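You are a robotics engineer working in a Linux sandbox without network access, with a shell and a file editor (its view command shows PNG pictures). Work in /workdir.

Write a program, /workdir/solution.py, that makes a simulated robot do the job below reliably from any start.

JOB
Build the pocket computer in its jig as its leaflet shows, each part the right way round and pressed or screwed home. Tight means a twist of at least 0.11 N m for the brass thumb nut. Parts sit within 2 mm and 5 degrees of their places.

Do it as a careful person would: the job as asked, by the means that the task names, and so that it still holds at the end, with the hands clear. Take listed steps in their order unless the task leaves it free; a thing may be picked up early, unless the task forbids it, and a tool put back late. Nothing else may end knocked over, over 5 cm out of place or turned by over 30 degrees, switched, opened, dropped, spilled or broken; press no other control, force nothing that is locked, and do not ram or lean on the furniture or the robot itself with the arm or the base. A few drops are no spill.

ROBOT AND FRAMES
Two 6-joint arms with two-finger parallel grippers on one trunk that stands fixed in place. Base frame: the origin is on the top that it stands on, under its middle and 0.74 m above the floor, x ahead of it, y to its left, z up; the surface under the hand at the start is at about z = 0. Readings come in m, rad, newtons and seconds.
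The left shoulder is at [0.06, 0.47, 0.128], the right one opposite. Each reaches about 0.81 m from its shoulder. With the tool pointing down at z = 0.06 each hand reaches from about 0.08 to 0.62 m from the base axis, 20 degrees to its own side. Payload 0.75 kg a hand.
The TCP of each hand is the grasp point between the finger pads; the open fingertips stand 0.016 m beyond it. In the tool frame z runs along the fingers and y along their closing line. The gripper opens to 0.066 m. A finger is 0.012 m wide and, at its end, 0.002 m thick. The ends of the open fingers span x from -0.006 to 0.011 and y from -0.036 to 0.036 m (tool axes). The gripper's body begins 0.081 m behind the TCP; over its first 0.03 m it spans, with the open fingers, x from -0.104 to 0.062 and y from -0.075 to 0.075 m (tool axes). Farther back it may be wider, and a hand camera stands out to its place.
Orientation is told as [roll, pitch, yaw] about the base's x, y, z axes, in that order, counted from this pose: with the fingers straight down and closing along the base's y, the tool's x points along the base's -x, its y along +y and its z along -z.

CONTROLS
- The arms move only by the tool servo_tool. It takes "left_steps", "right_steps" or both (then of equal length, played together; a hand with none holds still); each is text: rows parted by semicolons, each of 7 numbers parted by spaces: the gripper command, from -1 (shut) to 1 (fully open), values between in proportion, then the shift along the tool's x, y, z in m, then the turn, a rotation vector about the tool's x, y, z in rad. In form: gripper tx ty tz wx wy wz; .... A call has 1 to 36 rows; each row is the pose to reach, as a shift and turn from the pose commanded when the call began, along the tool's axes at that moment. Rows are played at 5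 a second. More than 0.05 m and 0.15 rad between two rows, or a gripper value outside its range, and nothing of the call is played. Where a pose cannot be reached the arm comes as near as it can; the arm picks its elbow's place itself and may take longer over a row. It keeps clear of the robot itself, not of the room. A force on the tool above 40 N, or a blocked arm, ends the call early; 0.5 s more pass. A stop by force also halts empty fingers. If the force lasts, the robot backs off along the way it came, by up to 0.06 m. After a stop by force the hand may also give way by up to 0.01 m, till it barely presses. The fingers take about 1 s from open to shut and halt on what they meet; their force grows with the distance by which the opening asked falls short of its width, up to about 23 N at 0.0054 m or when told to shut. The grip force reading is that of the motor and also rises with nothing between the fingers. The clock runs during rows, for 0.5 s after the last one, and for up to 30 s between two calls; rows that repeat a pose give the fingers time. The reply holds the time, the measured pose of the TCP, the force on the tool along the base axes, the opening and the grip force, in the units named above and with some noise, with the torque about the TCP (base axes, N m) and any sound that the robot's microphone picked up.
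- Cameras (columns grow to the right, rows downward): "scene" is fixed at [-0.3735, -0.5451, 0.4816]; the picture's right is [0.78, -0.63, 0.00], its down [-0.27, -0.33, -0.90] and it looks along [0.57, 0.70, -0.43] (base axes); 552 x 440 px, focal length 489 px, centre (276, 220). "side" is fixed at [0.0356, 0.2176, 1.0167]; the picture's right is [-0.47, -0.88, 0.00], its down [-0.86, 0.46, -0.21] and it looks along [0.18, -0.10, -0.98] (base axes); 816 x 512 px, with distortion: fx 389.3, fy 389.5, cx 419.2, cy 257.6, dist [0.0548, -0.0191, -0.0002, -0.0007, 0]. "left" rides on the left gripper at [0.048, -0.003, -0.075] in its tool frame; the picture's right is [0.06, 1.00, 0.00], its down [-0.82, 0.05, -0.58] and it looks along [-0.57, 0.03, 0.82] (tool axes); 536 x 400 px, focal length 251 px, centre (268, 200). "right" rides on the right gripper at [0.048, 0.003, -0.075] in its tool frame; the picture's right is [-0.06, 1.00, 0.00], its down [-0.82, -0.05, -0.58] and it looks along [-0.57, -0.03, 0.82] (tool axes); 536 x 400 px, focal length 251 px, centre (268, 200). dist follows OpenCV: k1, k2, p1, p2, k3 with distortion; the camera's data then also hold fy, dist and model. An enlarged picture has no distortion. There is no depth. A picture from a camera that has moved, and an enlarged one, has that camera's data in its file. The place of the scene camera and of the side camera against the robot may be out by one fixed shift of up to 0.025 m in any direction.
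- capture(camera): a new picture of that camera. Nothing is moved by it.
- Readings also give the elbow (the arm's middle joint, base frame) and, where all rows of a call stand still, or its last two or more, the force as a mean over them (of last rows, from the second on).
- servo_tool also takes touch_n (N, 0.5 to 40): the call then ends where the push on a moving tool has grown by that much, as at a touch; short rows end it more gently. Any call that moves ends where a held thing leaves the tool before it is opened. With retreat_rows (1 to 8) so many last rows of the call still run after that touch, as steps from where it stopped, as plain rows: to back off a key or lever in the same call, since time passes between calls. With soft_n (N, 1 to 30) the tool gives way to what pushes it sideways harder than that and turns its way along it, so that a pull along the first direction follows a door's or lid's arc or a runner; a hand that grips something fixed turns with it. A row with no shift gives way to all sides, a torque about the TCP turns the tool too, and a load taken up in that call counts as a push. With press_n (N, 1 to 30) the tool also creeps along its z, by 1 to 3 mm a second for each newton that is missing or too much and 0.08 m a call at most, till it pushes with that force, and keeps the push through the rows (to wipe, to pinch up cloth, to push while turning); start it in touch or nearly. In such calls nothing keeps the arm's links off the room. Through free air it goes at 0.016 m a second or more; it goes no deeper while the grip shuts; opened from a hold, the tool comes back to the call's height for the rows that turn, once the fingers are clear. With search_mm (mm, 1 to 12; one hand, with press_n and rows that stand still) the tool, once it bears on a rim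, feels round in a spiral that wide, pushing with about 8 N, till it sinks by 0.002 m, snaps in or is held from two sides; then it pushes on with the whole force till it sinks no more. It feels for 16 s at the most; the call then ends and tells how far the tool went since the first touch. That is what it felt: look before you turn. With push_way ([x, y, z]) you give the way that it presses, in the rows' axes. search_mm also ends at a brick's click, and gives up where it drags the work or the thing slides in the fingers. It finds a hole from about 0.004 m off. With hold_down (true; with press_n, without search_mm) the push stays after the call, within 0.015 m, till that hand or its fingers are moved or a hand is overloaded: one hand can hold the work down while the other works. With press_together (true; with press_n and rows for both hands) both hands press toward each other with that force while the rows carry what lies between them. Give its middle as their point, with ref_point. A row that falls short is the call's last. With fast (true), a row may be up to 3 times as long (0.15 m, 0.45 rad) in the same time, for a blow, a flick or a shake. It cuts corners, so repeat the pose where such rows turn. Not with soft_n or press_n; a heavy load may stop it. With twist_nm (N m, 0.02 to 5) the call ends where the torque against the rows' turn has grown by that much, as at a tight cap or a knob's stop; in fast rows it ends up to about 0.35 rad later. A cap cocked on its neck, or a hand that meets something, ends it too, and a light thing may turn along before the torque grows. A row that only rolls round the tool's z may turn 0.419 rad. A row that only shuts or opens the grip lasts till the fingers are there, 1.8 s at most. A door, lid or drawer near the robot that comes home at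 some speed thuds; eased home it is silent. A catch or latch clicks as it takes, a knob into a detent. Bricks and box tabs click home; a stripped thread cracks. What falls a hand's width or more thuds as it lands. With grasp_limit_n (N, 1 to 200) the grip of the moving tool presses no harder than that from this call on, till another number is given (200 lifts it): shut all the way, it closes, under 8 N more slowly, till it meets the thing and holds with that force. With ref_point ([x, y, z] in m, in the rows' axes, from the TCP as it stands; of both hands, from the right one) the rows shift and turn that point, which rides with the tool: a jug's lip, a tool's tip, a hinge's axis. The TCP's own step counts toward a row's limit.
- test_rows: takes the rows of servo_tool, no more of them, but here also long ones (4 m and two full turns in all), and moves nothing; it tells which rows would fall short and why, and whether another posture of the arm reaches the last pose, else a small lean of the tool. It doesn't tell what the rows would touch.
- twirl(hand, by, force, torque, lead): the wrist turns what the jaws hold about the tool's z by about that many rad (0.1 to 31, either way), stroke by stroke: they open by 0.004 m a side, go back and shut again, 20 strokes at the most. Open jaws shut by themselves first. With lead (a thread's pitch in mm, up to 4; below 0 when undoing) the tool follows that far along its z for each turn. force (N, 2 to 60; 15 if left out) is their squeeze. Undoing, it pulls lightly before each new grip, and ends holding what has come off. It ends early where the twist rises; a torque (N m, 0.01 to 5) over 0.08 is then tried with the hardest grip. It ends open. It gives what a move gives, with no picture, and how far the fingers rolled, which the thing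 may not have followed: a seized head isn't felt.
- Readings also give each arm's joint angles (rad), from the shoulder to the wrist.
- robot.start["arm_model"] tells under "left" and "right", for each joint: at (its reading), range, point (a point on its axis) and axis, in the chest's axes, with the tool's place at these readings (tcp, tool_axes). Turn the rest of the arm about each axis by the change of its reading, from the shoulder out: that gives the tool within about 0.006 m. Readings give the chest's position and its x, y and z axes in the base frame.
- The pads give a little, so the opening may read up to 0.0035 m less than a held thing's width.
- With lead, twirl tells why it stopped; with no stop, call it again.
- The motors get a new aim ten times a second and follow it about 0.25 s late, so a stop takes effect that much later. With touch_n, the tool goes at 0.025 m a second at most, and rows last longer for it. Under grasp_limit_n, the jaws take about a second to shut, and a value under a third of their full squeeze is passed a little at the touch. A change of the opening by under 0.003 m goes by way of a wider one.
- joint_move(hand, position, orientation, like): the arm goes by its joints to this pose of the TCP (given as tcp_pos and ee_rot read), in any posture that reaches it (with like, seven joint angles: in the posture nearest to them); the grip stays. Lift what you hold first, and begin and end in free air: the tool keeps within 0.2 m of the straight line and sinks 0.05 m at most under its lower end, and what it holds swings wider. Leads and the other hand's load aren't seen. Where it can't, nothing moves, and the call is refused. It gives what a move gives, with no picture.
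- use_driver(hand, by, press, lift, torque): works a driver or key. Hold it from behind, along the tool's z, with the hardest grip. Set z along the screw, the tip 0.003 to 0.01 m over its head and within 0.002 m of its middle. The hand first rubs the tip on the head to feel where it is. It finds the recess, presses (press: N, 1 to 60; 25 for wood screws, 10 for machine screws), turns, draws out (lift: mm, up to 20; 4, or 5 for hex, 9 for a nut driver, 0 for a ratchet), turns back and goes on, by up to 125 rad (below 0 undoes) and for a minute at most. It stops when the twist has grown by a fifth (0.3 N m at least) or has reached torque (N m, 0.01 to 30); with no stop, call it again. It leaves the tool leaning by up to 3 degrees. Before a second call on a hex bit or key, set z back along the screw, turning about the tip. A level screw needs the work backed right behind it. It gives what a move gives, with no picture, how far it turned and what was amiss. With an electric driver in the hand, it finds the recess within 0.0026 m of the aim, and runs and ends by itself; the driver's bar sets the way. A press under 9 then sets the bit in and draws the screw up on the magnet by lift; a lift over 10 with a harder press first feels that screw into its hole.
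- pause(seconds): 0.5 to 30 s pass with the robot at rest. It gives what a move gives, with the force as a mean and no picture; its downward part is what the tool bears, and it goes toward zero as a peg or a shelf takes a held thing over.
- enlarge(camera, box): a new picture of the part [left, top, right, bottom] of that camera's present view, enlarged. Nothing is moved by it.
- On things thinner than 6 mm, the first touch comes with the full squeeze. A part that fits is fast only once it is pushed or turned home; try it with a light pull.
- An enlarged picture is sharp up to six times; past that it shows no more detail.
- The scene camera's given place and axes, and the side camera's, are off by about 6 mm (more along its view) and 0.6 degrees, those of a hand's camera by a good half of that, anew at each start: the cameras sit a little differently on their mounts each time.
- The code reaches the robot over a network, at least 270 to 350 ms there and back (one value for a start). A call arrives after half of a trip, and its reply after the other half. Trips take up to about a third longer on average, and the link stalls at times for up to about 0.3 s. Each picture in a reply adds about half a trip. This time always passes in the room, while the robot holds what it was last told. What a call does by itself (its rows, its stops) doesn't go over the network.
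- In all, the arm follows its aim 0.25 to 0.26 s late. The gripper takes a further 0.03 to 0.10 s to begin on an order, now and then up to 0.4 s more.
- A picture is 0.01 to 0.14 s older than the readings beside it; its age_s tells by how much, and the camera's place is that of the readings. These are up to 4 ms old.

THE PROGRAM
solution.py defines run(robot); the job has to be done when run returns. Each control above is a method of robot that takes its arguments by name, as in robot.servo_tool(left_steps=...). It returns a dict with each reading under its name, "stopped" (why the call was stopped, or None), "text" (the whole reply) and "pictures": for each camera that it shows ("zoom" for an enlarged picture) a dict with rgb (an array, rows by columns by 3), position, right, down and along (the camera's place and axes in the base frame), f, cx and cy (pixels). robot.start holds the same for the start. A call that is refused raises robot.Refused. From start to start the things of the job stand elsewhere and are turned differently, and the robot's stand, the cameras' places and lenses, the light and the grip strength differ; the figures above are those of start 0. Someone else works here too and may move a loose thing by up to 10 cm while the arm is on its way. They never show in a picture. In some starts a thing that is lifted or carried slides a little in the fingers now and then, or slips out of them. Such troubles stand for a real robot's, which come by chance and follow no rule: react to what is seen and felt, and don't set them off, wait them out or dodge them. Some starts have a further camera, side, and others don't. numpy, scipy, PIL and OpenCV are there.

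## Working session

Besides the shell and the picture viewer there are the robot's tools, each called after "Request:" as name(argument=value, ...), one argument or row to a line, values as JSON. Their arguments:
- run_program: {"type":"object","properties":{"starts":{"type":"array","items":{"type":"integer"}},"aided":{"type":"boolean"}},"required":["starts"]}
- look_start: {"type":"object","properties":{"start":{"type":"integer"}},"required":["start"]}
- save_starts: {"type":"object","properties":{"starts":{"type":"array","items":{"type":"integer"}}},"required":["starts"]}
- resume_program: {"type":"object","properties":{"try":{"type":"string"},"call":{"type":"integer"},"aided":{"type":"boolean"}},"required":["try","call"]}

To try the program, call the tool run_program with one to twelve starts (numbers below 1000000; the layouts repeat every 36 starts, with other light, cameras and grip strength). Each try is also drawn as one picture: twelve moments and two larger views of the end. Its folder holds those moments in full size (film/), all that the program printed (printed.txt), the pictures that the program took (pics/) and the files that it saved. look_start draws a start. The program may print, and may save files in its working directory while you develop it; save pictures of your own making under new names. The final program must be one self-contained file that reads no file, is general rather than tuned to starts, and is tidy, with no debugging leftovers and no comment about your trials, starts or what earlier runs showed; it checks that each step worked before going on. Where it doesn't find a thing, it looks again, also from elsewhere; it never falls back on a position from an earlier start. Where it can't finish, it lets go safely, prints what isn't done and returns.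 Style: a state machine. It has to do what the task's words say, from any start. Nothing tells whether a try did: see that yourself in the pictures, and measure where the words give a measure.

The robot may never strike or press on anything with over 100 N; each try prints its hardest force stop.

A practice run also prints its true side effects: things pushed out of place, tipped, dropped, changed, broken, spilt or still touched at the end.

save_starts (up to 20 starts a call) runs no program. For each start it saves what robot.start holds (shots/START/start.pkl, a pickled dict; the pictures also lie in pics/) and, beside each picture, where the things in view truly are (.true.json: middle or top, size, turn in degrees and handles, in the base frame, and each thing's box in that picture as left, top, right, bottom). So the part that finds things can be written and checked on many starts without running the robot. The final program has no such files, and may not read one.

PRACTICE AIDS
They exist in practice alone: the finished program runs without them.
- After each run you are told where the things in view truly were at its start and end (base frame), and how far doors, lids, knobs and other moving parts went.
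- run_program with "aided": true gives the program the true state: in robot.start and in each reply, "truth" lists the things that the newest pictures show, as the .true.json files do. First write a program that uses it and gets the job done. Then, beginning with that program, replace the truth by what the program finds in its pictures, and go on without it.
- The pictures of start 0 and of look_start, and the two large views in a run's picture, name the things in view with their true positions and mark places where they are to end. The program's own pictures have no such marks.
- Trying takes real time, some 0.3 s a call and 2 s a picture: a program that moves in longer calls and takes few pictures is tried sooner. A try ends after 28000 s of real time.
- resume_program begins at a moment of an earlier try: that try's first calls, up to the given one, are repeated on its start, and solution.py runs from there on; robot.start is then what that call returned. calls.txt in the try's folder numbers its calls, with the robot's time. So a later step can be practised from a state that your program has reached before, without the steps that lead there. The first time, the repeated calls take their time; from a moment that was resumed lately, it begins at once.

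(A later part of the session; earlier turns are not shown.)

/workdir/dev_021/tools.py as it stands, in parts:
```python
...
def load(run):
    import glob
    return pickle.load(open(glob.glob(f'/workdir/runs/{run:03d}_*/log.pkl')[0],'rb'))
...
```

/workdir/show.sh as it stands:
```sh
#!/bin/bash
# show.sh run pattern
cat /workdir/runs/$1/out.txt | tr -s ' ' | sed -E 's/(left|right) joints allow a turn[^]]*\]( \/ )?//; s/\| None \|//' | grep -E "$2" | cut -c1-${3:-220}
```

```bash
cd /workdir; ./show.sh 025_start6 '^#(24[2-9]|2[5-9][0-9]|30[0-9]) ' 200 | grep -v '^#[0-9]* held' | head -90
```

```text
#242 jig [0.00 s0.94 n649 l0.00 v0.00 f0.0] [-0.12 0.06 0.35 0.33 0.09 0.13] o105
#242 INSPECT lithium cell [0.91 s0.84 n50 l0.98 v0.99 f1.0] [-0.19 -0.39 0.36 -0. -0.23 0.4 ] 0 o106
#242 truth [('ium cell', [0.212, 0.028, 0.02], [0.011, 0.029], -89.0, 1), ('ium cell', [0.374, 0.06, 0.014], [0.003, 0.024], 112.0, 3)] 
#242 STATE State.NEXT_PART lithium cell 
#242 STATE State.PLAN lithium cell 
#242 plan left 0 2.48 False [388.49 66.34 2.55] [212.92 -26.24 11.4 ] 
#244 jig [0.00 s0.95 n563 l0.00 v0.00 f0.0] [ 1.1 -0.55 0.45 0.41 0.08 0.12] o107
#244 base back shell [0.00 s0.93 n407 l0.00 v0.00 f0.0] [ 0.05 -0.07 -0. -0. 0. 0.08] o108
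#244 STATE State.TAKE lithium cell 
#246 follow lithium cell [0.82 s0.73 n45 l0.92 v1.00 f1.0] [ 0.56 12.58 3.45 0. 0.13 -0.55] o109
#248 follow lithium cell [0.88 s0.81 n72 l0.96 v0.99 f1.0] [ 3.13 1.37 -5.07 -0.02 -5.02 -0.91] o110
#250 follow lithium cell [0.83 s0.75 n106 l0.92 v0.99 f1.0] [-0.41 -0.08 0.81 -0. 1.4 -0.18] o111
#250 take miss [-1.28 0.1 -0.5 0.09 -1.27 -0.15] 
#251 closed 16.40 
#252 gripped lithium cell [0.86 s0.76 n89 l0.97 v0.99 f1.0] [2.72 0.42 0.41 0. 1.54 0.8 ] o112
#252 STATE State.INSERT lithium cell 
#256 MOVED [-4.99 -0.22 4.79 0. 0.41 -0.33] 
#256 jig [0.00 s0.98 n405 l0.00 v0.00 f0.0] [-0.11 -0.18 -0.1 0.05 0.01 -0.04] o115
#256 misfit [-6.08 -0.8 51.2 -0.05 0.3 -0.48] 
#256 truth [('ium cell', [0.212, 0.028, 0.02], [0.011, 0.029], -89.0, 1), ('ium cell', [0.211, -0.023, 0.072], [0.062, 0.082], -90.0, 6)] 
#258 jig [0.00 s0.91 n452 l0.00 v0.00 f0.0] [ 0.07 -0.33 0. 0.05 -0.04 0.04] o117
#258 misfit [ 0.96 -2.09 21.52 0.15 0.13 -0.22] 
#258 truth [('ium cell', [0.212, 0.028, 0.02], [0.011, 0.029], -89.0, 0), ('ium cell', [0.21, -0.03, 0.042], [0.032, 0.052], -90.0, 6)] 
#260 jig [0.00 s0.87 n451 l0.00 v0.00 f0.0] [ 0.18 -0.39 -0.02 0.05 -0.05 0.03] o119
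#260 misfit [ 1.14 -1.18 19.99 0.04 0.07 0.03] 
#260 truth [('ium cell', [0.212, 0.028, 0.02], [0.011, 0.029], -89.0, 0), ('ium cell', [0.211, -0.03, 0.04], [0.03, 0.05], -90.0, 6)] 
#262 jig [0.00 s0.91 n461 l0.00 v0.00 f0.0] [-0.05 -0.5 -0.1 0.06 -0.02 0.05] o121
#262 misfit [ 0.24 0.03 20.02 0.43 0.47 0.33] 
#262 truth [('ium cell', [0.212, 0.028, 0.02], [0.011, 0.029], -89.0, 0), ('ium cell', [0.212, -0.029, 0.04], [0.03, 0.05], -90.0, 7)] 
#263 push 4 [ -0.84 0.46 -16.8 0.05 0.56 0.27] F[-0. -1. 2.] Mz 0.11 w16.4 
#264 push 4 [ 0.03 -1.07 -11.77 0.47 1.08 0.04] F[-2. 4. 2.] Mz -0.15 w16.4 
#265 push 4 [ 0.84 -0.52 -6.45 0.27 0.77 -0.04] F[ 0. -2. 3.] Mz -0.11 w16.4 
#266 push 4 [ 0.81 0.84 -5.27 0.11 0.65 -0.02] F[-2. 8. 5.] Mz -0.02 w16.4 
#267 push 4 [ 0.71 0.93 -4.99 0. 0.64 -0.02] F[-2. 10. 6.] Mz -0.03 w16.4 
#268 push 7 [ 0.83 1.17 -2.32 0.27 0.57 0.29] F[-1. 4. 7.] Mz -0.05 w16.1 
#269 push 4 [ 0.73 1.17 -2.31 0.27 0.57 0.29] F[-1. 6. 6.] Mz -0.14 w16.1 
#270 push 7 [ 0.74 1.16 -2.22 0.26 0.56 0.18] F[ 0. 3. 10.] Mz -0.11 w16.1 
#271 jig [0.00 s0.82 n510 l0.00 v0.00 f0.0] [ 0.09 -0.49 -0.3 0.11 -0.04 -0.08] o123
#271 misfit [-0.53 0.07 3.47 -0.18 -0.06 -0.59] 
#271 truth [('ium cell', [0.212, 0.028, 0.02], [0.011, 0.029], -90.0, 0), ('ium cell', [0.212, -0.028, 0.023], [0.013, 0.034], -90.0, 8)] 
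#272 push 7 [ 0.3 1.66 -2.94 0.22 -0.04 0.52] F[0. 2. 9.] Mz -0.28 w16.1 
#273 push 10 [ 0.24 1.58 -2.83 -0.12 0.13 -0.06] F[ 2. -3. 14.] Mz -0.19 w16.1 
#274 push 14 [ 0.25 1.68 -2.82 -0.12 0.13 -0.06] F[-0. 3. 15.] Mz 0.14 w16.1 
#275 push 18 [ 0.26 1.68 -2.71 -0.06 0.14 0.05] F[-1. 3. 19.] Mz 0.12 w16.1 
#276 jig [0.00 s0.84 n513 l0.00 v0.00 f0.0] [ 0.06 -0.46 -0.38 0.12 -0.02 -0.06] o125
#276 misfit [-0.52 0.07 3.74 0.12 -0.28 0.06] 
#276 truth [('ium cell', [0.212, 0.028, 0.02], [0.011, 0.029], -90.0, 0), ('ium cell', [0.212, -0.028, 0.023], [0.013, 0.034], -90.0, 9)] 
#276 PECK failed [0. 0.] [-0.31 0.04] 
#279 MOVED [-0.49 -0.28 2.03 0. 0.53 -1.1 ] 
#279 jig [0.00 s0.51 n469 l0.00 v0.00 f0.0] [ 0.02 -0.54 -0.33 0.1 -0.09 -0.02] o127
#279 misfit [-1.83 -1.38 12.19 0.09 1.4 -0.79] 
#279 truth [('ium cell', [0.211, 0.029, 0.023], [0.013, 0.032], -90.0, 1), ('ium cell', [0.212, -0.028, 0.031], [0.02, 0.043], -90.0, 9)] 
#281 jig [0.00 s0.49 n482 l0.00 v0.00 f0.0] [ 0.09 -0.37 -0.22 0.15 -0.05 -0.02] o129
#281 misfit [ 3.04 -1.17 18.65 0.19 -0.26 0.45] 
#281 truth [('ium cell', [0.211, 0.028, 0.023], [0.013, 0.032], -90.0, 1), ('ium cell', [0.211, -0.032, 0.039], [0.029, 0.049], -89.0, 9)] 
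#283 jig [0.00 s0.49 n463 l0.00 v0.00 f0.0] [ 0.26 -0.4 -0.02 0.14 -0.09 -0.03] o131
#283 misfit [ 1.76 -0.76 20.79 0.21 -0.34 -0.33] 
#283 truth [('ium cell', [0.211, 0.028, 0.023], [0.013, 0.032], -90.0, 1), ('ium cell', [0.212, -0.031, 0.04], [0.03, 0.05], -90.0, 9)] 
#285 jig [0.00 s0.51 n459 l0.00 v0.00 f0.0] [ 0.24 -0.58 -0.09 0.13 -0.08 -0.08] o133
#285 misfit [ 0.19 -0.7 20.8 0.29 0.46 0.1 ] 
#285 truth [('ium cell', [0.211, 0.028, 0.023], [0.013, 0.032], -90.0, 1), ('ium cell', [0.212, -0.03, 0.04], [0.03, 0.051], -89.0, 9)] 
#286 push 4 [ -1.96 0.21 -16.99 0.13 0.45 -0.12] F[-0. -0. 2.] Mz 0.08 w16.1 
#287 push 4 [ 0.56 -0.57 -11.06 0.18 0.52 0.19] F[ 0. -2. 2.] Mz 0.12 w16.1 
#288 push 4 [ 0.45 -0.3 -9.38 0.05 0.55 -0.02] F[-1. 4. 4.] Mz -0.06 w16.1 
#289 push 4 [ 0.48 -0.21 -8.98 0.04 0.54 -0.08] F[-2. 5. 5.] Mz 0.03 w16.1 
#290 push 7 [ 0.54 -0.22 -7.98 0.04 0.6 -0.07] F[-1. 3. 7.] Mz -0.01 w16.1 
#291 push 4 [ 0.56 -0.22 -7.68 0.05 0.61 0.04] F[-2. 6. 6.] Mz 0.14 w16.1 
#292 push 7 [ 0.6 -0.22 -7.19 0.05 0.72 0.04] F[-3. 8. 8.] Mz 0.02 w16.1 
#293 jig [0.00 s0.49 n513 l0.00 v0.00 f0.0] [ 0.88 -0.61 -1.11 -0.12 -0.06 -0.1 ] o135
#293 misfit [-0.98 -1.64 8.03 -0.02 0.38 -0.14] 
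#293 truth [('ium cell', [0.211, 0.028, 0.022], [0.013, 0.032], -90.0, 1), ('ium cell', [0.211, -0.029, 0.027], [0.017, 0.038], -89.0, 8)] 
#294 push 7 [ 0.89 -0.03 -7.65 -0.25 0.51 -0.06] F[-1. 3. 8.] Mz -0.16 w16.1 
#295 push 10 [ 1.04 -0.04 -6.86 -0.25 0.57 -0.05] F[-2. 7. 11.] Mz -0.06 w16.1 
#296 push 10 [ 1.04 -0.04 -6.76 -0.25 0.57 -0.05] F[ 1. -0. 14.] Mz -0.08 w16.1 
#297 push 14 [ 0.94 -0.02 -6.75 -0.25 0.69 0.05] F[-2. 8. 16.] Mz 0.12 w16.1 
#298 push 18 [ 0.95 -0.02 -6.66 -0.26 0.68 -0.06] F[-0. 3. 20.] Mz -0.09 w16.1 
#299 jig [0.00 s0.51 n508 l0.00 v0.00 f0.0] [ 0.82 -0.45 -1.09 -0.07 -0.06 -0.07] o137
#299 misfit [-1.24 -1.44 7.04 0.3 1.09 0.17] 
#299 truth [('ium cell', [0.211, 0.028, 0.022], [0.013, 0.032], -90.0, 1), ('ium cell', [0.211, -0.029, 0.026], [0.015, 0.037], -89.0, 9)] 
#299 PECK failed [0. 0.] [-1.05 -0.82] 
#302 jig [0.00 s0.28 n487 l0.00 v0.00 f0.0] [ 1.09 -0.26 0.04 -0.08 -0.15 -0.13] o139
#302 misfit [-0.13 -0.16 13.64 0.01 0.12 0.21] 
#302 truth [('ium cell', [0.212, 0.027, 0.028], [0.018, 0.038], -89.0, 5), ('ium cell', [0.213, -0.029, 0.033], [0.022, 0.043], -89.0, 9)] 
#304 jig [0.00 s0.30 n456 l0.00 v0.00 f0.0] [ 0.88 -0.49 -1.19 -0.09 -0.09 -0.11] o141
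#304 misfit [ 1.11 1.69 18.05 0.33 -0.29 0.1 ] 
#304 truth [('ium cell', [0.209, 0.025, 0.023], [0.013, 0.032], -88.0, 1), ('ium cell', [0.214, -0.03, 0.038], [0.027, 0.048], -89.0, 9)] 
#305 push 4 [ -0.17 1.34 -15.12 -0.23 0.15 -0.05] F[0. 1. 2.] Mz -0.09 w16.1 
#306 push 4 [ -1.26 0.37 -14.08 -0.01 -0.16 0.32] F[-0. -0. 2.] Mz 0.05 w16.1 
#307 push 4 [ -0.61 0.18 -12.02 0.05 0.16 -0.09] F[-0. 2. 2.] Mz -0.05 w16.1 
#308 push 4 [ -0.82 0.13 -10.69 0.08 0.06 0.05] F[0. 0. 3.] Mz 0.07 w16.1 
```

```bash
cd /workdir; cat dev/sol_screwexp.py | head -70; ./show.sh 024_start33 'probe|PROBE|EXP|exp' 200 | head -60
```

```text
import sys; sys.path.insert(0,'/workdir/dev')
from harness import *
class X(Job):
    def watch_work(self):
        r=super().watch_work(); truth(self.part.name); return r
    def inspect(self):
        try: super().inspect()
        finally: truth(self.part.name)
    def entered(self,place):
        if self.part.fastening==THREAD and self.in_hand is None:
            m=inv(self.seat_of(self.part))@place
            return norm(m[:2,3])<.007 and place[2,3]>.02
        return super().entered(place)
    def on_recover(self):
        if self.part.fastening==THREAD and getattr(self,'screwing',False):
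            self.in_hand=None; self.arm.set_opening(.025); self.withdraw(); self.screwing=False
            self.part.built_in=self.part.home(); self.part.place=None; self.rebuild(); return State.NEXT_PART
        return super().on_recover()
    def screw(self):
        a=self.arm; self.part.place=self.seat_of(self.part); first=self.part is self.parts[7]; self.screwing=True
        if self.in_hand is None:
            a.ask_opening(.025)
            self.go(raised(self.seat_of(self.part)@self.move.hold.tool,.02)); self.resight(1,.3)
            self.go(raised(self.seat_of(self.part)@self.move.hold.tool,.012)); self.resight(1,.3)
        def roll(t,tag):
            try: a.roll(t)
            except Setback as e:
                note('stop',e); a.set_opening(.025); a.commanded(); return False
            note(tag,t,'lag',1e3*(t-a.clockwise*a.posture[5]),a); truth(self.part.name); return True
        for k in range(2 if first else 9):
            self.regrip(5)
            all(roll(t,f'light{k}') for t in (0,STROKE))
        for f in ((8,12,16,200) if first else (200,)):
            self.regrip(f)
            for t in ((.01,.02,.03,.04,.06,.1,.2,.4,.8) if first else (.01,.02,.03,.04,.05,.06,.08,.1,.13,.16,.2,.25,.3,.4,.5,.7,1,1.5,2,3)):
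                if not roll(t-STROKE,f'tight{f}'): break
        self.screwing=False
def prepare(B,state):
    B.parts[1].landmark=False; B.rebuild()
def run(robot): play(robot,X,prepare)
#373 PROBE light ([(27.0, [0.245, 0.062, 0.042])], [-90.0]) 
#383 PROBE light ([(76.0, [0.245, 0.062, 0.041])], [-90.0]) 
#392 PROBE light ([(128.0, [0.245, 0.062, 0.04])], [-90.0]) 
#400 PROBE light ([(-151.0, [0.245, 0.063, 0.04])], [-90.0]) 
#409 PROBE light ([(-101.0, [0.245, 0.062, 0.039])], [-90.0]) 
#419 PROBE light ([(-49.0, [0.245, 0.062, 0.038])], [-90.0]) 
#428 PROBE light ([(3.0, [0.245, 0.062, 0.038])], [-90.0]) 
#437 PROBE light ([(-41.0, [0.245, 0.062, 0.037])], [-90.0]) 
#451 PROBE 0.03 1.50 0.04 200 turned 19.20 M0 -0.01 F[ 0. -0. 1.] Mz -0.13 w13.0 [ 2.03 -0.77] ([(-45.0, [0.245, 0.062, 0.037])], [-90.0]) stopped in row 10 (left hand): the torque grew by the amount 
#459 PROBE 0.05 1.50 0.04 200 turned 8.84 M0 0.01 F[ 0. -2. 1.] Mz -0.15 w13.0 [ 1.36 -0.62] ([(-52.0, [0.245, 0.062, 0.037])], [-90.0]) stopped in row 6 (left hand): the torque grew by the amount ask
#466 PROBE 0.07 1.50 0.04 200 turned 7.03 M0 0.03 F[-0. -0. 0.] Mz -0.14 w13.0 [ 0.97 -0.39] ([(-57.0, [0.245, 0.062, 0.037])], [-90.0]) stopped in row 4 (left hand): the torque grew by the amount ask
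#474 PROBE 0.09 1.50 0.04 200 turned 3.76 M0 0.02 F[ 1. -0. 1.] Mz -0.09 w13.0 [ 1.59 -0.33] ([(-60.0, [0.245, 0.062, 0.037])], [-90.0]) stopped in row 3 (left hand): the torque grew by the amount ask
#481 PROBE 0.11 1.50 0.04 200 turned 3.88 M0 0.00 F[-0. 1. 1.] Mz -0.09 w13.2 [ 1.44 -0.59] ([(-63.0, [0.245, 0.062, 0.037])], [-90.0]) stopped in row 3 (left hand): the torque grew by the amount aske
#488 PROBE 0.13 1.50 0.04 200 turned 51.21 M0 0.04 F[ 1. -0. 0.] Mz -0.05 w13.2 [1.86 0.14] ([(-68.0, [0.245, 0.062, 0.037])], [-90.0]) stopped in row 24 (left hand): the torque grew by the amount ask
#495 PROBE None 1.50 0.14 200 turned 31.70 M0 0.06 F[-2. 3. -0.] Mz 0.12 w13.4 [0.52 0.73] ([(-68.0, [0.245, 0.062, 0.037])], [-90.0]) 
#500 PROBE None 1.50 0.14 200 turned 31.30 M0 0.06 F[ 1. -6. 1.] Mz 0.19 w13.9 [3.5 1.19] ([(-69.0, [0.245, 0.062, 0.037])], [-90.0]) 
#505 PROBE 0.1 1.50 0.12 200 turned 34.00 M0 0.06 F[ 1. -3. -0.] Mz 0.19 w13.4 [3. 0.93] ([(-70.0, [0.245, 0.062, 0.037])], [-90.0]) 
#512 PROBE 0.125 1.50 0.12 200 turned 33.83 M0 0.03 F[ 1. -5. 1.] Mz 0.25 w13.0 [3.41 0.52] ([(-70.0, [0.245, 0.062, 0.037])], [-90.0]) 
#524 PROBE 0.15 1.50 0.12 200 turned 33.73 M0 -0.02 F[ 0. -1. -0.] Mz 0.16 w13.4 [ 2.14 -0.45] ([(-70.0, [0.245, 0.062, 0.037])], [-90.0]) 
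#530 PROBE 0.18 1.50 0.12 200 turned 33.99 M0 0.00 F[-1. 2. -0.] Mz 0.2 w13.9 [ 1.89 -0.48] ([(-71.0, [0.245, 0.062, 0.037])], [-90.0]) 
#536 PROBE 0.1 3.00 0.12 200 turned 28.71 M0 0.00 F[ 1. -0. -0.] Mz -0.12 w13.2 [2.95 0.09] ([(-71.0, [0.245, 0.062, 0.037])], [-90.0]) stopped in row 5 (left hand): the torque grew by the amount aske
#543 PROBE 0.125 3.00 0.12 200 turned 33.94 M0 0.07 F[-3. 5. 0.] Mz 0.06 w13.2 [1.51 0.76] ([(-71.0, [0.245, 0.062, 0.037])], [-90.0]) 
#548 PROBE 0.15 3.00 0.12 200 turned 33.50 M0 -0.01 F[-1. -2. -0.] Mz 0.15 w13.7 [3.83 1.35] ([(-72.0, [0.245, 0.062, 0.037])], [-90.0]) 
#555 PROBE 0.18 3.00 0.12 200 turned 33.52 M0 -0.01 F[ 1. -6. 3.] Mz 0.29 w13.7 [4.62 0.89] ([(-73.0, [0.245, 0.062, 0.037])], [-90.0]) 
#561 PROBE 0.1 0.00 0.12 200 turned 33.86 M0 0.01 F[-1. -0. -0.] Mz 0.19 w13.0 [-0.02 0.31] ([(-73.0, [0.245, 0.062, 0.037])], [-90.0]) 
#571 PROBE 0.125 0.00 0.12 200 turned 34.06 M0 0.00 F[-2. -1. -0.] Mz 0.15 w12.5 [-4.82 -1.21] ([(-73.0, [0.245, 0.062, 0.037])], [-90.0]) 
#577 PROBE 0.15 0.00 0.12 200 turned 33.81 M0 -0.02 F[ 1. -6. 2.] Mz 0.25 w13.4 [-3.52 -0.38] ([(-74.0, [0.245, 0.062, 0.037])], [-90.0]) 
#582 PROBE 0.18 0.00 0.12 200 turned 33.78 M0 0.02 F[-0. -0. 0.] Mz 0.21 w13.2 [0.18 0.18] ([(-75.0, [0.245, 0.062, 0.037])], [-90.0]) 
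```

```bash
cd /workdir; grep -h -E "SETBACK" runs/025_*/out.txt | grep -v "does not look" ; for d in runs/02[135]_*; do grep -B6 "PECK failed" $d/out.txt | grep -E "misfit|PECK|truth" | tr -s ' ' | awk -v d=$d '/misfit/{m=$0} /truth/{t=$3" "$4} /PECK/{print d, t, m}' | head -4; done | cut -c1-160
```

```text
#580 SETBACK stopped in row 3 (right hand): the held thing left the tool; the commanded pose is now the measured one 
#118 SETBACK the copper heat sink is not where it was 
#309 SETBACK stopped in row 4 (left hand): the held thing left the tool; the commanded pose is now the measured one 
#160 SETBACK the processor module has tipped in the fingers 
#294 SETBACK the lithium cell has tipped in the fingers 
#776 SETBACK stopped in row 7 (left hand): the held thing left the tool; the commanded pose is now the measured one 
#142 SETBACK the right arm fell short of a pose 
#155 SETBACK the right arm fell short of a pose 
#367 SETBACK the lithium cell is not where it was 
#126 SETBACK the copper heat sink is not where it was 
#287 SETBACK stopped in row 16 (left hand): the held thing left the tool; the commanded pose is now the measured one 
#769 SETBACK stopped in row 14 (right hand): the held thing left the tool; the commanded pose is now the measured one 
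#833 SETBACK the catch of the keyboard unit does not shut 
#110 SETBACK the processor module is not where it was 
#740 SETBACK stopped in row 4 (left hand): the held thing left the tool; the commanded pose is now the measured one 
#504 SETBACK the lithium cell does not go into its seat 
#96 SETBACK the right arm fell short of a pose 
#100 SETBACK a move of the right arm was refused: it found no way there; nothing moved 
#104 SETBACK a move of the right arm was refused: it found no way there; nothing moved 
#120 SETBACK the right arm fell short of a pose 
#133 SETBACK the right arm fell short of a pose 
#149 SETBACK the right arm fell short of a pose 
runs/021_start12 [(' speaker', #193 misfit [-0.94 -1.85 3.91 -0.82 -0.14 -0.12] 
runs/021_start20 [('le frame', #347 misfit [-0.91 1.81 15.13 -0.46 -0.21 0.08] 
runs/021_start23 [('le frame', #327 misfit [-1.53 -0.63 15.14 0.02 -0.25 0.02] 
runs/021_start26 [('humb nut', #343 misfit [ 1.3 -1.81 9.37 -0.12 0.22 -0.01] 
runs/023_start1 [('le frame', #295 misfit [ 0.09 1.63 15.13 -0.49 -0.28 0.11] 
runs/023_start13 [('humb nut', #490 misfit [ 0.97 -0.15 8.36 0.11 0.41 -0.14] 
runs/023_start28 [('le frame', #392 misfit [ 1.53 -1.38 15.3 -0.02 -0.01 0.08] 
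runs/023_start3 [(' speaker', #220 misfit [-2.01 -2.29 3.93 -0.56 -0.2 -0.21] 
runs/023_start3 [('le frame', #356 misfit [ 0.6 -0.84 14.49 -0.39 -0.2 0.19] 
runs/023_start3 [('humb nut', #452 misfit [ 0.8 -1.63 9.03 0.05 0.38 0.12] 
runs/023_start3 [('humb nut', #622 misfit [ 0.7 -1.99 9.01 -0.41 0.39 -0.01] 
runs/023_start34 [('r module', #117 misfit [-0.41 -3.67 1.46 -2.41 -0.75 -0.65] 
runs/023_start34 [('le frame', #348 misfit [-0.36 -2.03 15.29 -0.27 -0.23 0.09] 
runs/025_start12 [(' speaker', #184 misfit [-0.19 -2.78 4.21 -1.1 -0.49 -0.6 ] 
runs/025_start16 [('r module', #117 misfit [-0.06 2.6 2.18 3.75 0.76 -0.59] 
runs/025_start16 [('r module', #136 misfit [-1.62 1.25 2.3 1.07 1.45 -0.58] 
runs/025_start25 [('le frame', #307 misfit [-1.56 -1.6 15.46 -0.28 -0.22 -0.07] 
runs/025_start28 [('le frame', #407 misfit [-0.17 -1.78 15.19 -0.07 0.19 0.04] 
runs/025_start32 [('le frame', #469 misfit [ 1.03 1.99 15.03 -0.3 0.06 -0.06] 
runs/025_start34 [('in board', #85 misfit [ 0.39 -1.67 7.81 -0.17 -0.14 0.09] 
runs/025_start34 [('r module', #145 misfit [-0.59 -1.93 1.6 -1.79 0.35 -0.33] 
runs/025_start6 [('ium cell', #276 misfit [-0.52 0.07 3.74 0.12 -0.28 0.06] 
runs/025_start6 [('ium cell', #299 misfit [-1.24 -1.44 7.04 0.3 1.09 0.17] 
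runs/025_start6 [('ium cell', #320 misfit [ 1.01 -1.09 7.01 -0.04 0.61 -0.04] 
runs/025_start6 [('ium cell', #341 misfit [ 0.53 -1.28 7.19 0.03 0.34 0.01] 
```

```bash
cd /workdir; cat > dev/e7.py <<'E'
import pickle,sys,glob,numpy as np,re
for pat in sys.argv[1:]:
  for d in sorted(glob.glob('/workdir/runs/'+pat)):
    L=pickle.load(open(d+'/log.pkl','rb'))
    y0=None
    for which in (0,1):
        tot=0; last=None; pend=0; first=None; marks=[]; gf=0; lg=0; hard=False; stall=None
        for i,c in enumerate(L):
            a=c[1] if isinstance(c[1],dict) else {}; r=c[2]; h='left' if 'left' in str(a) else 'right'
            T=r.get('truth'); 
            if isinstance(T,dict): T=T.get('things',T)
            if T and y0 is None:
                s=[t for t in T if t['name']=='back shell']
                if s: y0=s[0]['centre'][1]
            if y0 is None: continue
            P=np.array([.245,y0+(.062,-.048)[which]])
            if c[0]=='servo_tool' and h+'_steps' in a and h+'_grip_width' in r:
                row=[float(x) for x in a[h+'_steps'].split(';')[-1].split()]
                if row[0]==-1 and abs(row[6])>.3 and np.hypot(*(np.array(r[h+'_tcp_pos'][:2])-P))<.03 and last is not None and r[h+'_tcp_pos'][2]<.065:
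                    q0=next(L[k][2] for k in range(i-1,0,-1) if h+'_joint angles' in L[k][2])
                    pend+=np.degrees(abs(r[h+'_joint angles'][6]-q0[h+'_joint angles'][6])); g=q0[h+'_grasp_force']
                    if g>15:
                        if not hard: stall=(tot,lg,ro)
                        hard=True; gf=g
                    else: lg=g; ro=bool(r['stopped'])
            if T and c[0]=='capture':
                n=[t for t in T if 'nut' in t['name'] and np.hypot(*(np.array(t['centre'][:2])-P))<.012 and t['centre'][2]<.05]
                if n:
                    y=n[0]['yaw']
                    if last is not None:
                        dy=(last-y)%360
                        if dy>pend+15: dy-=360
                        tot+=dy; pend=0
                    else: first=(y,n[0]['centre'][2])
                    last=y
        if stall: print(d.split('/')[-1],which,first,'stall',stall,'final',tot,'yaw',last,'grip',gf)
E
python dev/e7.py '025_*' '023_*'
```

```text
025_start0 0 (-132.0, 0.042) stall (2164.0, 6.0, True) final 2185.0 yaw -157.0 grip 22.7
025_start0 1 (65.0, 0.042) stall (2168.0, 6.3, True) final 2186.0 yaw 39.0 grip 23.6
025_start12 0 (68.0, 0.048) stall (2222.0, 3.3, True) final 2250.0 yaw -22.0 grip 32.9
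025_start12 1 (142.0, 0.042) stall (2161.0, 4.3, True) final 2192.0 yaw 110.0 grip 33.0
025_start16 0 (-90.0, 0.049) stall (2223.0, 5.5, False) final 2240.0 yaw -170.0 grip 22.2
025_start16 1 (138.0, 0.042) stall (2234.0, 4.8, True) final 2241.0 yaw 57.0 grip 21.4
025_start25 0 (156.0, 0.049) stall (2226.0, 7.3, True) final 2249.0 yaw 67.0 grip 32.8
025_start25 1 (82.0, 0.048) stall (2232.0, 4.8, True) final 2261.0 yaw -19.0 grip 33.0
025_start28 0 (131.0, 0.042) stall (2216.0, 5.6, True) final 2250.0 yaw 41.0 grip 33.1
025_start28 1 (112.0, 0.049) stall (2167.0, 7.0, True) final 2191.0 yaw 81.0 grip 33.0
025_start32 0 (-139.0, 0.049) stall (2168.0, 6.5, True) final 2191.0 yaw -170.0 grip 32.7
025_start32 1 (-133.0, 0.042) stall (2171.0, 5.9, True) final 2194.0 yaw -167.0 grip 32.5
025_start33 0 (-43.0, 0.049) stall (2178.0, 6.2, True) final 2184.0 yaw -67.0 grip 22.6
025_start33 1 (-76.0, 0.045) stall (2143.0, 5.1, True) final 2176.0 yaw -92.0 grip 22.9
025_start34 0 (113.0, 0.042) stall (2161.0, 3.8, True) final 2183.0 yaw 90.0 grip 23.4
025_start34 1 (178.0, 0.042) stall (2162.0, 6.2, True) final 2185.0 yaw 153.0 grip 24.5
025_start6 0 (-179.0, 0.044) stall (2222.0, 6.1, True) final 2241.0 yaw 100.0 grip 22.7
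025_start68 0 (-138.0, 0.047) stall (2233.0, 4.2, True) final 2255.0 yaw 127.0 grip 32.8
025_start68 1 (-133.0, 0.049) stall (2213.0, 7.4, True) final 2241.0 yaw 146.0 grip 33.0
023_start1 0 (-112.0, 0.042) stall (2148.0, 6.2, False) final 2196.0 yaw -148.0 grip 33.0
023_start1 1 (25.0, 0.042) stall (2160.0, 6.8, False) final 2194.0 yaw -9.0 grip 33.0
023_start10 0 (78.0, 0.048) stall (2153.0, 6.6, False) final 2196.0 yaw 42.0 grip 33.3
023_start10 1 (161.0, 0.042) stall (2117.0, 5.5, False) final 2193.0 yaw 128.0 grip 33.5
023_start13 0 (-64.0, 0.042) stall (2153.0, 6.3, False) final 2195.0 yaw -99.0 grip 33.3
023_start13 1 (82.0, 0.046) stall (2125.0, 5.9, False) final 2196.0 yaw 46.0 grip 32.6
023_start27 0 (-82.0, 0.047) stall (2134.0, 4.3, False) final 2192.0 yaw -114.0 grip 32.3
023_start27 1 (-116.0, 0.042) stall (2147.0, 7.3, False) final 2197.0 yaw -153.0 grip 32.8
023_start28 0 (131.0, 0.042) stall (2165.0, 5.1, False) final 2258.0 yaw 33.0 grip 33.3
023_start28 1 (113.0, 0.049) stall (2200.0, 4.1, False) final 2252.0 yaw 21.0 grip 32.0
023_start3 0 (11.0, 0.046) stall (2168.0, 5.0, False) final 2249.0 yaw -78.0 grip 33.1
023_start3 1 (-172.0, 0.046) stall (2183.0, 4.6, False) final 2237.0 yaw 111.0 grip 33.1
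023_start33 0 (-43.0, 0.048) stall (2083.0, 3.8, False) final 2190.0 yaw -73.0 grip 22.6
023_start33 1 (-79.0, 0.047) stall (2143.0, 3.3, False) final 2185.0 yaw -104.0 grip 22.7
023_start34 0 (112.0, 0.043) stall (2149.0, 4.7, False) final 2187.0 yaw 85.0 grip 23.7
023_start34 1 (158.0, 0.044) stall (2157.0, 6.6, False) final 2191.0 yaw 127.0 grip 23.9
023_start35 0 (79.0, 0.049) stall (2160.0, 4.3, False) final 2190.0 yaw 49.0 grip 33.1
023_start35 1 (-132.0, 0.049) stall (2125.0, 7.1, False) final 2235.0 yaw 153.0 grip 32.8
```

```bash
cd /workdir; cat dev/seeing.py; cat dev/bench.py
```

```text
from parts import *

# ---------------------------------------------------------------------------- keeping track of the parts

WORK_AREA = np.array([(-0.12, -0.52), (0.64, 0.52)])
LEAFLET_SLOPE = np.array([0, 0.5, 0.866])


def ruling(views, places):
    """How clearly the leaflet's thin lines and the dark pictures between them show, for each of its possible places."""
    rows = [(x, 0, 0) + LEAFLET_SLOPE * h for h in (6, 93, 180, 267) for x in np.linspace(-190, 190, 20)]
    columns = [(x, 0, 0) + LEAFLET_SLOPE * h for x in np.linspace(-201, 201, 5) for h in np.linspace(15, 260, 16)]
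    lines = np.array(rows + columns) * MM
    across = np.array([LEAFLET_SLOPE] * len(rows) + [(1, 0, 0)] * len(columns)) * 4 * MM
    pictures = np.array([(x + dx, 0, 0) + LEAFLET_SLOPE * (h + dh) for x in (-151, -50, 50, 151) for h in (42, 129, 216)
                         for dx in (-15, 0, 15) for dh in (-8, 8)]) * MM
    total = np.zeros(len(places))
    for view in views:
        grey = np.log(cv2.GaussianBlur(view.image[..., 0], (0, 0), 0.7).clip(1) + 10)
        grey[cv2.resize(hidden_pixels(view, [view.fingers]), view.size) > 0] = 0
        grey[[0, -1]], grey[:, [0, -1]] = 0, 0
        seen = inv(view.place) @ places
        rotations, shifts = seen[:, :3, :3].transpose(0, 2, 1), seen[:, None, :3, 3]
        left, line, right, picture = (sample(grey, view.project(points @ rotations + shifts))[..., 0]
                                      for points in (lines - across, lines, lines + across, pictures))
        darker, lighter = np.minimum(left, right), np.maximum(left, right)
        total += ((np.clip(darker - line, 0, 0.04) - np.clip(line - lighter, 0, 0.04)) * (darker > 4.9)).sum(1) / 0.04
        total += (np.clip((5.0 - picture) / 0.15, -1, 1) * (picture > 2.5)).sum(1)
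    return total


def merged(parts, frame=np.eye(4)):
    """The solids of built-in parts, in a frame that is given in the jig's."""
    return [solid.moved(inv(frame) @ part.built_in, not part.landmark) for part in parts for solid in part.shape.solids]


class Lookout(Bench):
    """Finds the parts and follows them from picture to picture."""

    def __init__(self, robot):
        super().__init__(robot)
        self.shell, *self.parts = kit()
        self.plate, self.rack = jig_shape(), rack_shape()
        self.feet = [(foot_shape(), flat_pose(*arm.chain.points[0, :2])) for arm in self.arms]
        self.rebuild()

    def built(self):
        return [part for part in [self.shell] + self.parts if part.built_in is not None]

    def rebuild(self):
        self.assembly = Shape(self.plate.solids + merged(self.built()))

    def bodies(self, without=None):
        """The shapes and places of all that is known to lie on the bench."""
        bodies = [(self.assembly, self.jig.place), (self.rack, self.jig.place)]
        bodies += [(part.shape, part.place) for part in self.parts if part.place is not None and part is not without]
        return bodies + [(self.leaflet.shape, self.leaflet.place)] * (self.leaflet.place is not None)

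    def scenery(self, view, without=None):
        """All that may hide something in a picture."""
        bodies = self.bodies(without) + self.feet
        return [(shape, inv(view.place) @ place) for shape, place in bodies] + [view.fingers]

    def find_leaflet(self, views):
        """Searches the space behind the jig for the leaflet, ever closer round the best places so far."""
        random = np.random.default_rng(0)
        trials = random.uniform((-0.2, 0.16, -12 * DEG), (0.2, 0.3, 12 * DEG), (8000, 3))
        for width in (1.0, 0.7, 0.4, 0.2, 0.1):
            places = np.array([self.jig.place @ flat_pose(x, y, 0, yaw) for x, y, yaw in trials])
            scores = ruling(views, places)
            best = trials[np.argsort(-scores)[:int(60 * width)]]
            trials = random.choice(best, 1500) + random.normal(size=(1500, 3)) * (8 * MM, 6 * MM, 2 * DEG) * width
        self.leaflet.score = scores.max()  # dev
        if scores.max() > 100:
            self.leaflet.place = places[scores.argmax()]

    # -- loose parts

    def rate(self, view, part, found, others):
        """Gives a fit its score for the part being there, from 0 to 1."""
        like, shown = likeness(view, part.shape, found.place, others)
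        found.facing = facing(view, part.shape, found.place, others)
        found.like, found.shown = like, shown  # dev
        found.score = (math.sqrt(found.support * like) * min(1.0, shown / 0.25, found.count / 10)
                       * np.interp(found.facing, (-1, 0, 1), (0.6, 0.9, 1)))
        return found

    def examine(self, view, part, place, doubt):
        """Fits a part near a place. Rows of like features are also tried one feature further on."""
        others, doubt = self.scenery(view, part), part.narrowed(doubt)
        views, prior = [view] + view.close_ups, inv(view.place) @ place
        fits = [fit(views, part.shape, prior, doubt, others)]
        if view.close_ups:
            fits.append(refine(views, part.shape, prior, prior, doubt, others))
        if part.repeat and doubt[0, 0] > (0.2 * part.repeat) ** 2:
            starts = [fits[0].place @ flat_pose(side * part.repeat, 0) for side in SIDES]
            fits += [refine([view], part.shape, start, start, doubt, others) for start in starts]
        return max((self.rate(view, part, found, others) for found in fits), key=lambda found: found.score)

    def resting_level(self, part):
        """The height of the flat surface on which a loose part lies; None if it lies across things."""
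        from_above = inv(upright(*part.place[:2, 3], 5))
        points = apply(from_above @ part.place, 0.6 * part.shape.corners)
        depth = cast([(shape, from_above @ place) for shape, place in self.bodies(part)], points / points[:, 2:])[0]
        levels = 5 - np.minimum(depth, 5)
        flat = np.ptp(levels) < 0.5 * MM and abs(levels[0] - part.place[2, 3]) < 0.006
        return levels[0] if flat else None

    def adopt(self, view, part, found):
        part.place, part.doubt = view.place @ found.place, 4 * found.covariance + spread(0.05, 0.01)

    def adopt_best(self, part, guesses, doubt):
        """Tries guesses [(view, place)] both ways round. False if the part is at none of them."""
        results = [(self.examine(view, part, place @ flat_pose(0, 0, 0, flip), doubt), view)
                   for view, place in guesses for flip in ((0, math.pi) if part.period > math.pi else (0,))]
        found, view = max(results, key=lambda result: result[0].score, default=(None, None))
        if found is None:
            return False
        note("discover", part.name, found, (view.place @ found.place)[:3, 3] / MM, view, part)
        if found.score > 0.6:
            self.adopt(view, part, found)
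        return found.score > 0.6

    def discover(self, part, views):
        """Searches pictures for a part that lies on the bench."""
        candidates = []
        for view in views:
            hidden = hidden_pixels(view, [body for body in self.scenery(view, part) if body[0] is not self.rack])
            middle = view.place[:2, 3] + 0.12 * view.place[:2, 2]
            low, high = np.maximum(middle - 0.3, WORK_AREA[0]), np.minimum(middle + 0.3, WORK_AREA[1])
            if (low < high).all():
                candidates += [(score, view, place) for score, place in part.pattern.matches(view, hidden, low, high, 2)]
        taken = [other.place[:2, 3] for other in self.parts if other is not part and other.place is not None]
        candidates = [c for c in candidates if all(norm(c[2][:2, 3] - spot) > 0.014 for spot in taken + part.not_at[-1:])]
        return self.adopt_best(part, [c[1:] for c in sorted(candidates, key=lambda c: -c[0])[:5]], part.play)

    def discover_fallen(self, part, view, last):
        """Searches a picture for a part that may lie askew on other things, near the pose where it was lost."""
        hidden, (x, y, z) = hidden_pixels(view, [view.fingers]), last[:3, 3]
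        levels = np.arange(0.002, min(z + 0.008, 0.05), 0.008)
        matches = [match for level in levels
                   for match in part.pattern.matches(view, hidden, last[:2, 3] - 0.08, last[:2, 3] + 0.08, 2, level)]
        places = [flat_pose(x, y, level, yaw_of(last)) for level in levels]
        places += [place for _, place in sorted(matches, key=lambda match: -match[0])[:8]]
        twins = [self.jig.place @ other.built_in for other in self.built() if other.name == part.name]
        twins += [other.place for other in self.parts if other.name == part.name and other.place is not None]
        places = [place for place in places if all(norm(place[:2, 3] - twin[:2, 3]) > 0.014 for twin in twins)]
        return self.adopt_best(part, [(view, place) for place in places], spread(4, (9, 9, 6)))

    # -- the assembly

    def sight_assembly(self, view, expected, shift_mm, turn_deg, load=()):
        """Where a picture shows the jig with all that is built in; None if it does not."""
        prior = inv(view.place) @ expected
        others = [view.fingers] + [(shape, inv(view.place) @ place) for shape, place in load]
        found = fit([view], self.assembly, prior, camera_doubt(prior, shift_mm, turn_deg), others)
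        note("jig", found, offset(expected, view.place @ found.place), view, (self.assembly, found.place, others))
        return view.place @ found.place if found.support > 0.55 else None

    def sight_base(self, view, jig, base):
        """Follows the little that a built-in part, with all that rests on it, has shifted in the jig."""
        riders = [part for part in self.built() if part.rests_on(base)]
        rest = Shape(self.plate.solids + merged([part for part in self.built() if part not in riders]))
        shape, seen = Shape(merged(riders, base.built_in)), inv(view.place) @ jig
        prior = seen @ base.built_in
        found = fit([view], shape, prior, spread((0.6, 0.6, 0.01), (0.01, 0.01, 0.4)), [view.fingers, (rest, seen)])
        note("base", base.name, found, offset(prior, found.place), view, (shape, found.place, [view.fingers, (rest, seen)]))
        if found.support > 0.6:
            change = inv(seen) @ found.place @ inv(base.built_in)
            for part in riders:
                part.built_in = change @ part.built_in
            self.rebuild()
from finder import *

# ---------------------------------------------------------------------------- the bench

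HAND_SPHERES = np.array([(0, y, -88, 30) for y in (-55, -27, 0, 27, 55)] + [
    (48, 0, -82, 18), (-80, 0, -108, 32), (-45, 0, -112, 26), (0, 0, -135, 35), (0, 0, -185, 40)]) * MM
FINGER_SPHERES = np.array([(2, 18, -48, 26), (3, 9, -14, 15), (4, 3, 9, 7)]) * MM
GUARD_SPHERES = np.array([(0, -41, -41, 144), (0, 41, -41, 144), (-66, 0, -98, 131), (-7, 0, -150, 196)]) * MM
MAST = [((0, 0, 0), (0, 0, 0.02), 0.044), ((0, 0, 0.02), (0, 0, 0.07), 0.034), ((0, 0, 0.08), (-0.17, 0, 0.55), 0.021)]
NEIGHBOURS = np.array([[(437, 95, 0), (600, 215, 42)], [(437, 160, 0), (600, 215, 78)], [(490, 235, 0), (900, 430, 270)],
                       [(-900, 55, 0), (-530, 300, 270)]]) * MM      # boxes round the bench's other gear, from the jig
SIGHT_LINE = np.array([-0.24, 0.0, 0.97])       # in the tool's frame: the camera's clear view past the fingers
ARM_ERRORS = np.r_[np.array([1.8, 0.5, 0.5, 3.5, 2.5, 2.0]) * DEG, [4 * MM] * 3, [0.3 * DEG] * 3, [2 * MM] * 3]


def upright(x, y, z, yaw=0.0):
    """The tool's pose with the fingers straight down."""
    return flat_pose(x, y, z, yaw) @ pose(TOOL_DOWN)


def raised(place, height):
    return pose(None, UP * height) @ place


def camera_doubt(place, shift_mm, turn_deg):
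    """Covariance of a thing's pose in a camera's frame that comes from not knowing the camera's pose."""
    carry = adjoint(inv(place))
    return carry @ spread(shift_mm, turn_deg) @ carry.T


def segment_distance(points, start, end):
    start, way = np.array(start), np.subtract(end, start)
    return norm(points - start - np.clip((points - start) @ way / (way @ way), 0, 1)[:, None] * way, axis=1)


class Thing:
    """Something on the bench; `period` is the turn after which it looks the same."""

    def __init__(self, name, shape, period=2 * math.pi):
        self.name, self.shape, self.period = name, shape, period
        self.pattern = Pattern(shape, period)
        self.place = None


class Bench:
    """What is known of the workplace, and safe motion and seeing within it."""

    def __init__(self, robot):
        self.arms = [Arm(robot, "left"), Arm(robot, "right")]
        self.jig = Thing("jig", Shape(jig_shape().solids + shell_shape().solids))
        self.leaflet = Thing("leaflet", leaflet_shape())
        self.sightings, self.finger_fits = [], []

    # -- moving safely

    def clearance(self, arm, posture, opening=OPEN, load=None, floor=-1.0):
        """How far a hand and the points that it carries are from anything tall and from the robot's own guard."""
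        tool, joints, _ = arm.chain.forward(posture + arm.errors[:6])
        fingers = FINGER_SPHERES + (0, opening / 2, 0, 0)
        spheres = np.vstack([HAND_SPHERES, fingers, fingers * (1, -1, 1, 1)])
        if load is not None:
            spheres = np.vstack([spheres, np.c_[load, np.zeros(len(load))]])
        centres, foot = apply(tool, spheres[:, :3]), joints[1] * (1, 1, 0)
        rods = MAST + [(foot, joints[1], 0.07), (joints[1], joints[2], 0.03)]
        gaps = [segment_distance(centres, start, end) - radius for start, end, radius in rods]
        gaps += [np.maximum(norm(centres[:, :2] - foot[:2], axis=1) - 0.105, centres[:, 2] - 0.03), centres[:, 2] - floor]
        guard = norm(apply(tool, GUARD_SPHERES[:, :3]) - foot - 0.034 * UP, axis=1) - GUARD_SPHERES[:, 3]
        if self.jig.place is not None:
            points = apply(inv(self.jig.place), centres)
            gaps += [norm(points - np.clip(points, low, high), axis=1) for low, high in NEIGHBOURS]
        if self.leaflet.place is None:
            gaps.append(np.maximum((0.44 - centres[:, 0]) * 0.866 + centres[:, 2] * 0.5, centres[:, 2] - 0.27))
        else:
            x, y, z = apply(inv(self.leaflet.place), centres).T
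            gaps.append(norm(np.maximum([z * 0.5 - y * 0.866, abs(x) - 0.21, z - 0.265, y - 0.2], 0), axis=0))
        return min((np.min(gaps, 0) - spheres[:, 3]).min(), guard.min())

    def route(self, arm, goal, load=None):
        """Postures that lead to a goal over the parts and clear of the mast and the leaflet."""
        start = arm.posture
        height = max(arm.tool()[2, 3], arm.tool(goal)[2, 3], 0.12)
        hub = arm.solve(upright(0.25, 0.22 * arm.side, min(height, 0.24)))
        routes = [[goal], [np.r_[start[:5], goal[5]], goal], [np.r_[goal[:5], start[5]], goal],
                  [np.r_[hub[:5], (start[5] + goal[5]) / 2], goal],
                  [np.r_[hub[:5], start[5]], np.r_[hub[:5], goal[5]], goal]]

        def room(postures):
            return min(self.clearance(arm, posture, arm.opening, load, 0.035) for posture in postures)

        enough = min(0.02, room([start, goal]) - 0.002)
        return max(routes, key=lambda way: min(enough, room(np.vstack(
            [np.linspace(a, b, 14) for a, b in zip([start] + way, way)]))))

    def travel(self, arm, goal, load=None):
        """Takes a hand to a posture, after moving the other one out of its way."""
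        if goal is None:
            raise Blocked(f"a place is out of the {arm.hand} arm's reach")
        other = self.arms[arm is self.arms[0]]
        if other.tool()[1, 3] * other.side < 0.34 and not self.parking(arm, goal):
            self.park(other)
        arm.glide(self.route(arm, goal, load))

    def parking(self, arm, goal):
        return arm.tool(goal)[1, 3] * arm.side > 0.34 and arm.tool(goal)[2, 3] > 0.19

    def park(self, arm):
        goal = arm.solve(upright(0.26, 0.38 * arm.side, 0.2))
        self.travel(arm, goal)

    def viewpoint(self, arm, point, distance, yaw=0.0):
        """A posture from which the camera has a clear view of a point, as nearly from above as it can."""
        outward = point[:2] - arm.chain.points[0, :2]
        axis = np.r_[outward[1], -outward[0], 0] / norm(outward)
        for lean in (0, 12, 24, 36, 48):
            for swing in (0, 30, -30, 60, -60, 90, -90, 135, -135, 180):
                rotation = turn(axis * lean * DEG) @ upright(0, 0, 0, yaw + swing * DEG)[:3, :3]
                posture = arm.solve(pose(rotation, point - rotation @ (arm.mount()[:3, 3] + SIGHT_LINE * distance)))
                if posture is not None and self.clearance(arm, posture, floor=0.035) > 0.02:
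                    return posture
        return None

    def look_at(self, arm, point, distance, yaw=0.0):
        """A picture of a point; None if the arm cannot get a view of it."""
        try:
            self.travel(arm, self.viewpoint(arm, np.array(point, float), distance, yaw))
        except Setback:
            return None
        return arm.look()

    # -- calibration

    def sight_jig(self, arm, view):
        """Fits the jig in a picture and improves the arm's calibration with it. False if it is not there."""
        shape = self.jig.shape
        if any(sighting[0] is arm for sighting in self.sightings):
            guesses = [self.jig.place]
        else:
            matches = self.jig.pattern.matches(view, hidden_pixels(view, [view.fingers]), (0.1, -0.25), (0.4, 0.25), 3)
            guesses = [place @ flat_pose(0, 0, 0, yaw) for _, place in matches for yaw in (0, math.pi)]
        priors = [inv(view.place) @ guess for guess in guesses]
        fits = [fit([view], shape, prior, camera_doubt(prior, 3, 1) + spread((5, 5, 12), 3), [view.fingers])
                for prior in priors]
        best = max(fits, key=lambda found: found.support, default=None)
        if best is None or best.support < 0.72 or best.count < 120:
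            return False
        if self.jig.place is None:
            seen = view.place @ best.place
            self.jig.place = flat_pose(*seen[:2, 3], 0, yaw_of(seen))
        self.sightings.append((arm, view.posture, best))
        self.calibrate()
        return True

    def sight_fingers(self, arm, view):
        """Fits the fingertips in a picture, which tells where the camera sits on the hand."""
        shape, place = view.fingers
        found = fit([view], shape, place, spread(3.5, 0.15))
        if found.support > 0.6:
            self.finger_fits.append((arm, found))

    def calibrate(self):
        """Solves for the errors of both arms and the jig's place from all sightings."""
        prior = np.r_[ARM_ERRORS, ARM_ERRORS, 1, 1, 1] ** -2.0
        for _ in range(4):
            normal = np.diag(prior)
            pull = -prior * np.r_[self.arms[0].errors, self.arms[1].errors, 0, 0, 0]
            terms = []
            for arm, posture, found in self.sightings:
                _, points, axes = arm.chain.forward(posture + arm.errors[:6])
                tool, to_jig = arm.tool(posture), adjoint(inv(self.jig.place))
                twists = np.c_[np.cross(points + arm.errors[12:], axes), axes].T
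                effect = -to_jig @ np.c_[twists, adjoint(tool), np.eye(6, 3)]
                terms.append((arm, effect, np.eye(6)[:, [0, 1, 5]],
                              pose_step(inv(self.jig.place) @ tool @ arm.mount() @ found.place),
                              4 * found.covariance + camera_doubt(found.place, 0.3, 0.08)))
            for arm, found in self.finger_fits:
                terms.append((arm, -np.eye(6, 15, 6), np.zeros((6, 3)), pose_step(arm.mount() @ found.place),
                              4 * found.covariance + spread(0.1, (1, 1, 0.1))))
            for arm, effect, jig_effect, miss, covariance in terms:
                jacobian = np.c_[effect * (arm is self.arms[0]), effect * (arm is self.arms[1]), jig_effect]
                normal += jacobian.T @ inv(covariance) @ jacobian
                pull += jacobian.T @ inv(covariance) @ miss
            change = np.linalg.solve(normal, pull)
            for arm, part in zip(self.arms, (change[:15], change[15:30])):
                arm.errors += part
            self.jig.place = self.jig.place @ flat_pose(change[30], change[31], 0, change[32])

    def learn_arm(self, arm):
        """Calibrates an arm by looking at the jig from several sides."""
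        first = (0.24, 0.04, 0) if self.jig.place is None else self.jig.place[:3, 3]
        for point in (first, (0.2, 0.12, 0), (0.2, -0.12, 0), (0.3, 0.0, 0)):
            view = self.look_at(arm, point, 0.33)
            if view is not None:
                self.sight_fingers(arm, view)
                view.fingers = (view.fingers[0], inv(arm.mount()))
                if self.sight_jig(arm, view):
                    break
        else:
            raise Setback("the jig was not found")
        seen = 0
        for shift, distance, yaw in ((0.12, 0.3, 0), (0.0, 0.21, 80), (0.09, 0.22, 10), (-0.03, 0.2, -80), (0, 0.2, 0)):
            view = self.look_at(arm, self.jig.place[:3, 3] + (0, shift * arm.side, 0), distance, yaw * DEG)
            if view is not None:
                self.sight_fingers(arm, view)
                seen += self.sight_jig(arm, view)
        if seen < 3:
            raise Setback(f"the {arm.hand} camera could not make out the jig")

    def survey(self, arm, attempt=0):
        """Pictures of an arm's half of the bench, from other places at each attempt."""
        lanes, distance, yaw = (((0.22,), 0.34, 0), ((0.1, 0.32), 0.27, 30), ((0.14, 0.36), 0.3, -60))[attempt % 3]
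        points = [(x, lane * arm.side, 0) for way, lane in zip((1, -1), lanes) for x in np.linspace(0, 0.55, 6)[::way]]
        return [view for view in (self.look_at(arm, point, distance, yaw * DEG) for point in points) if view is not None]
```

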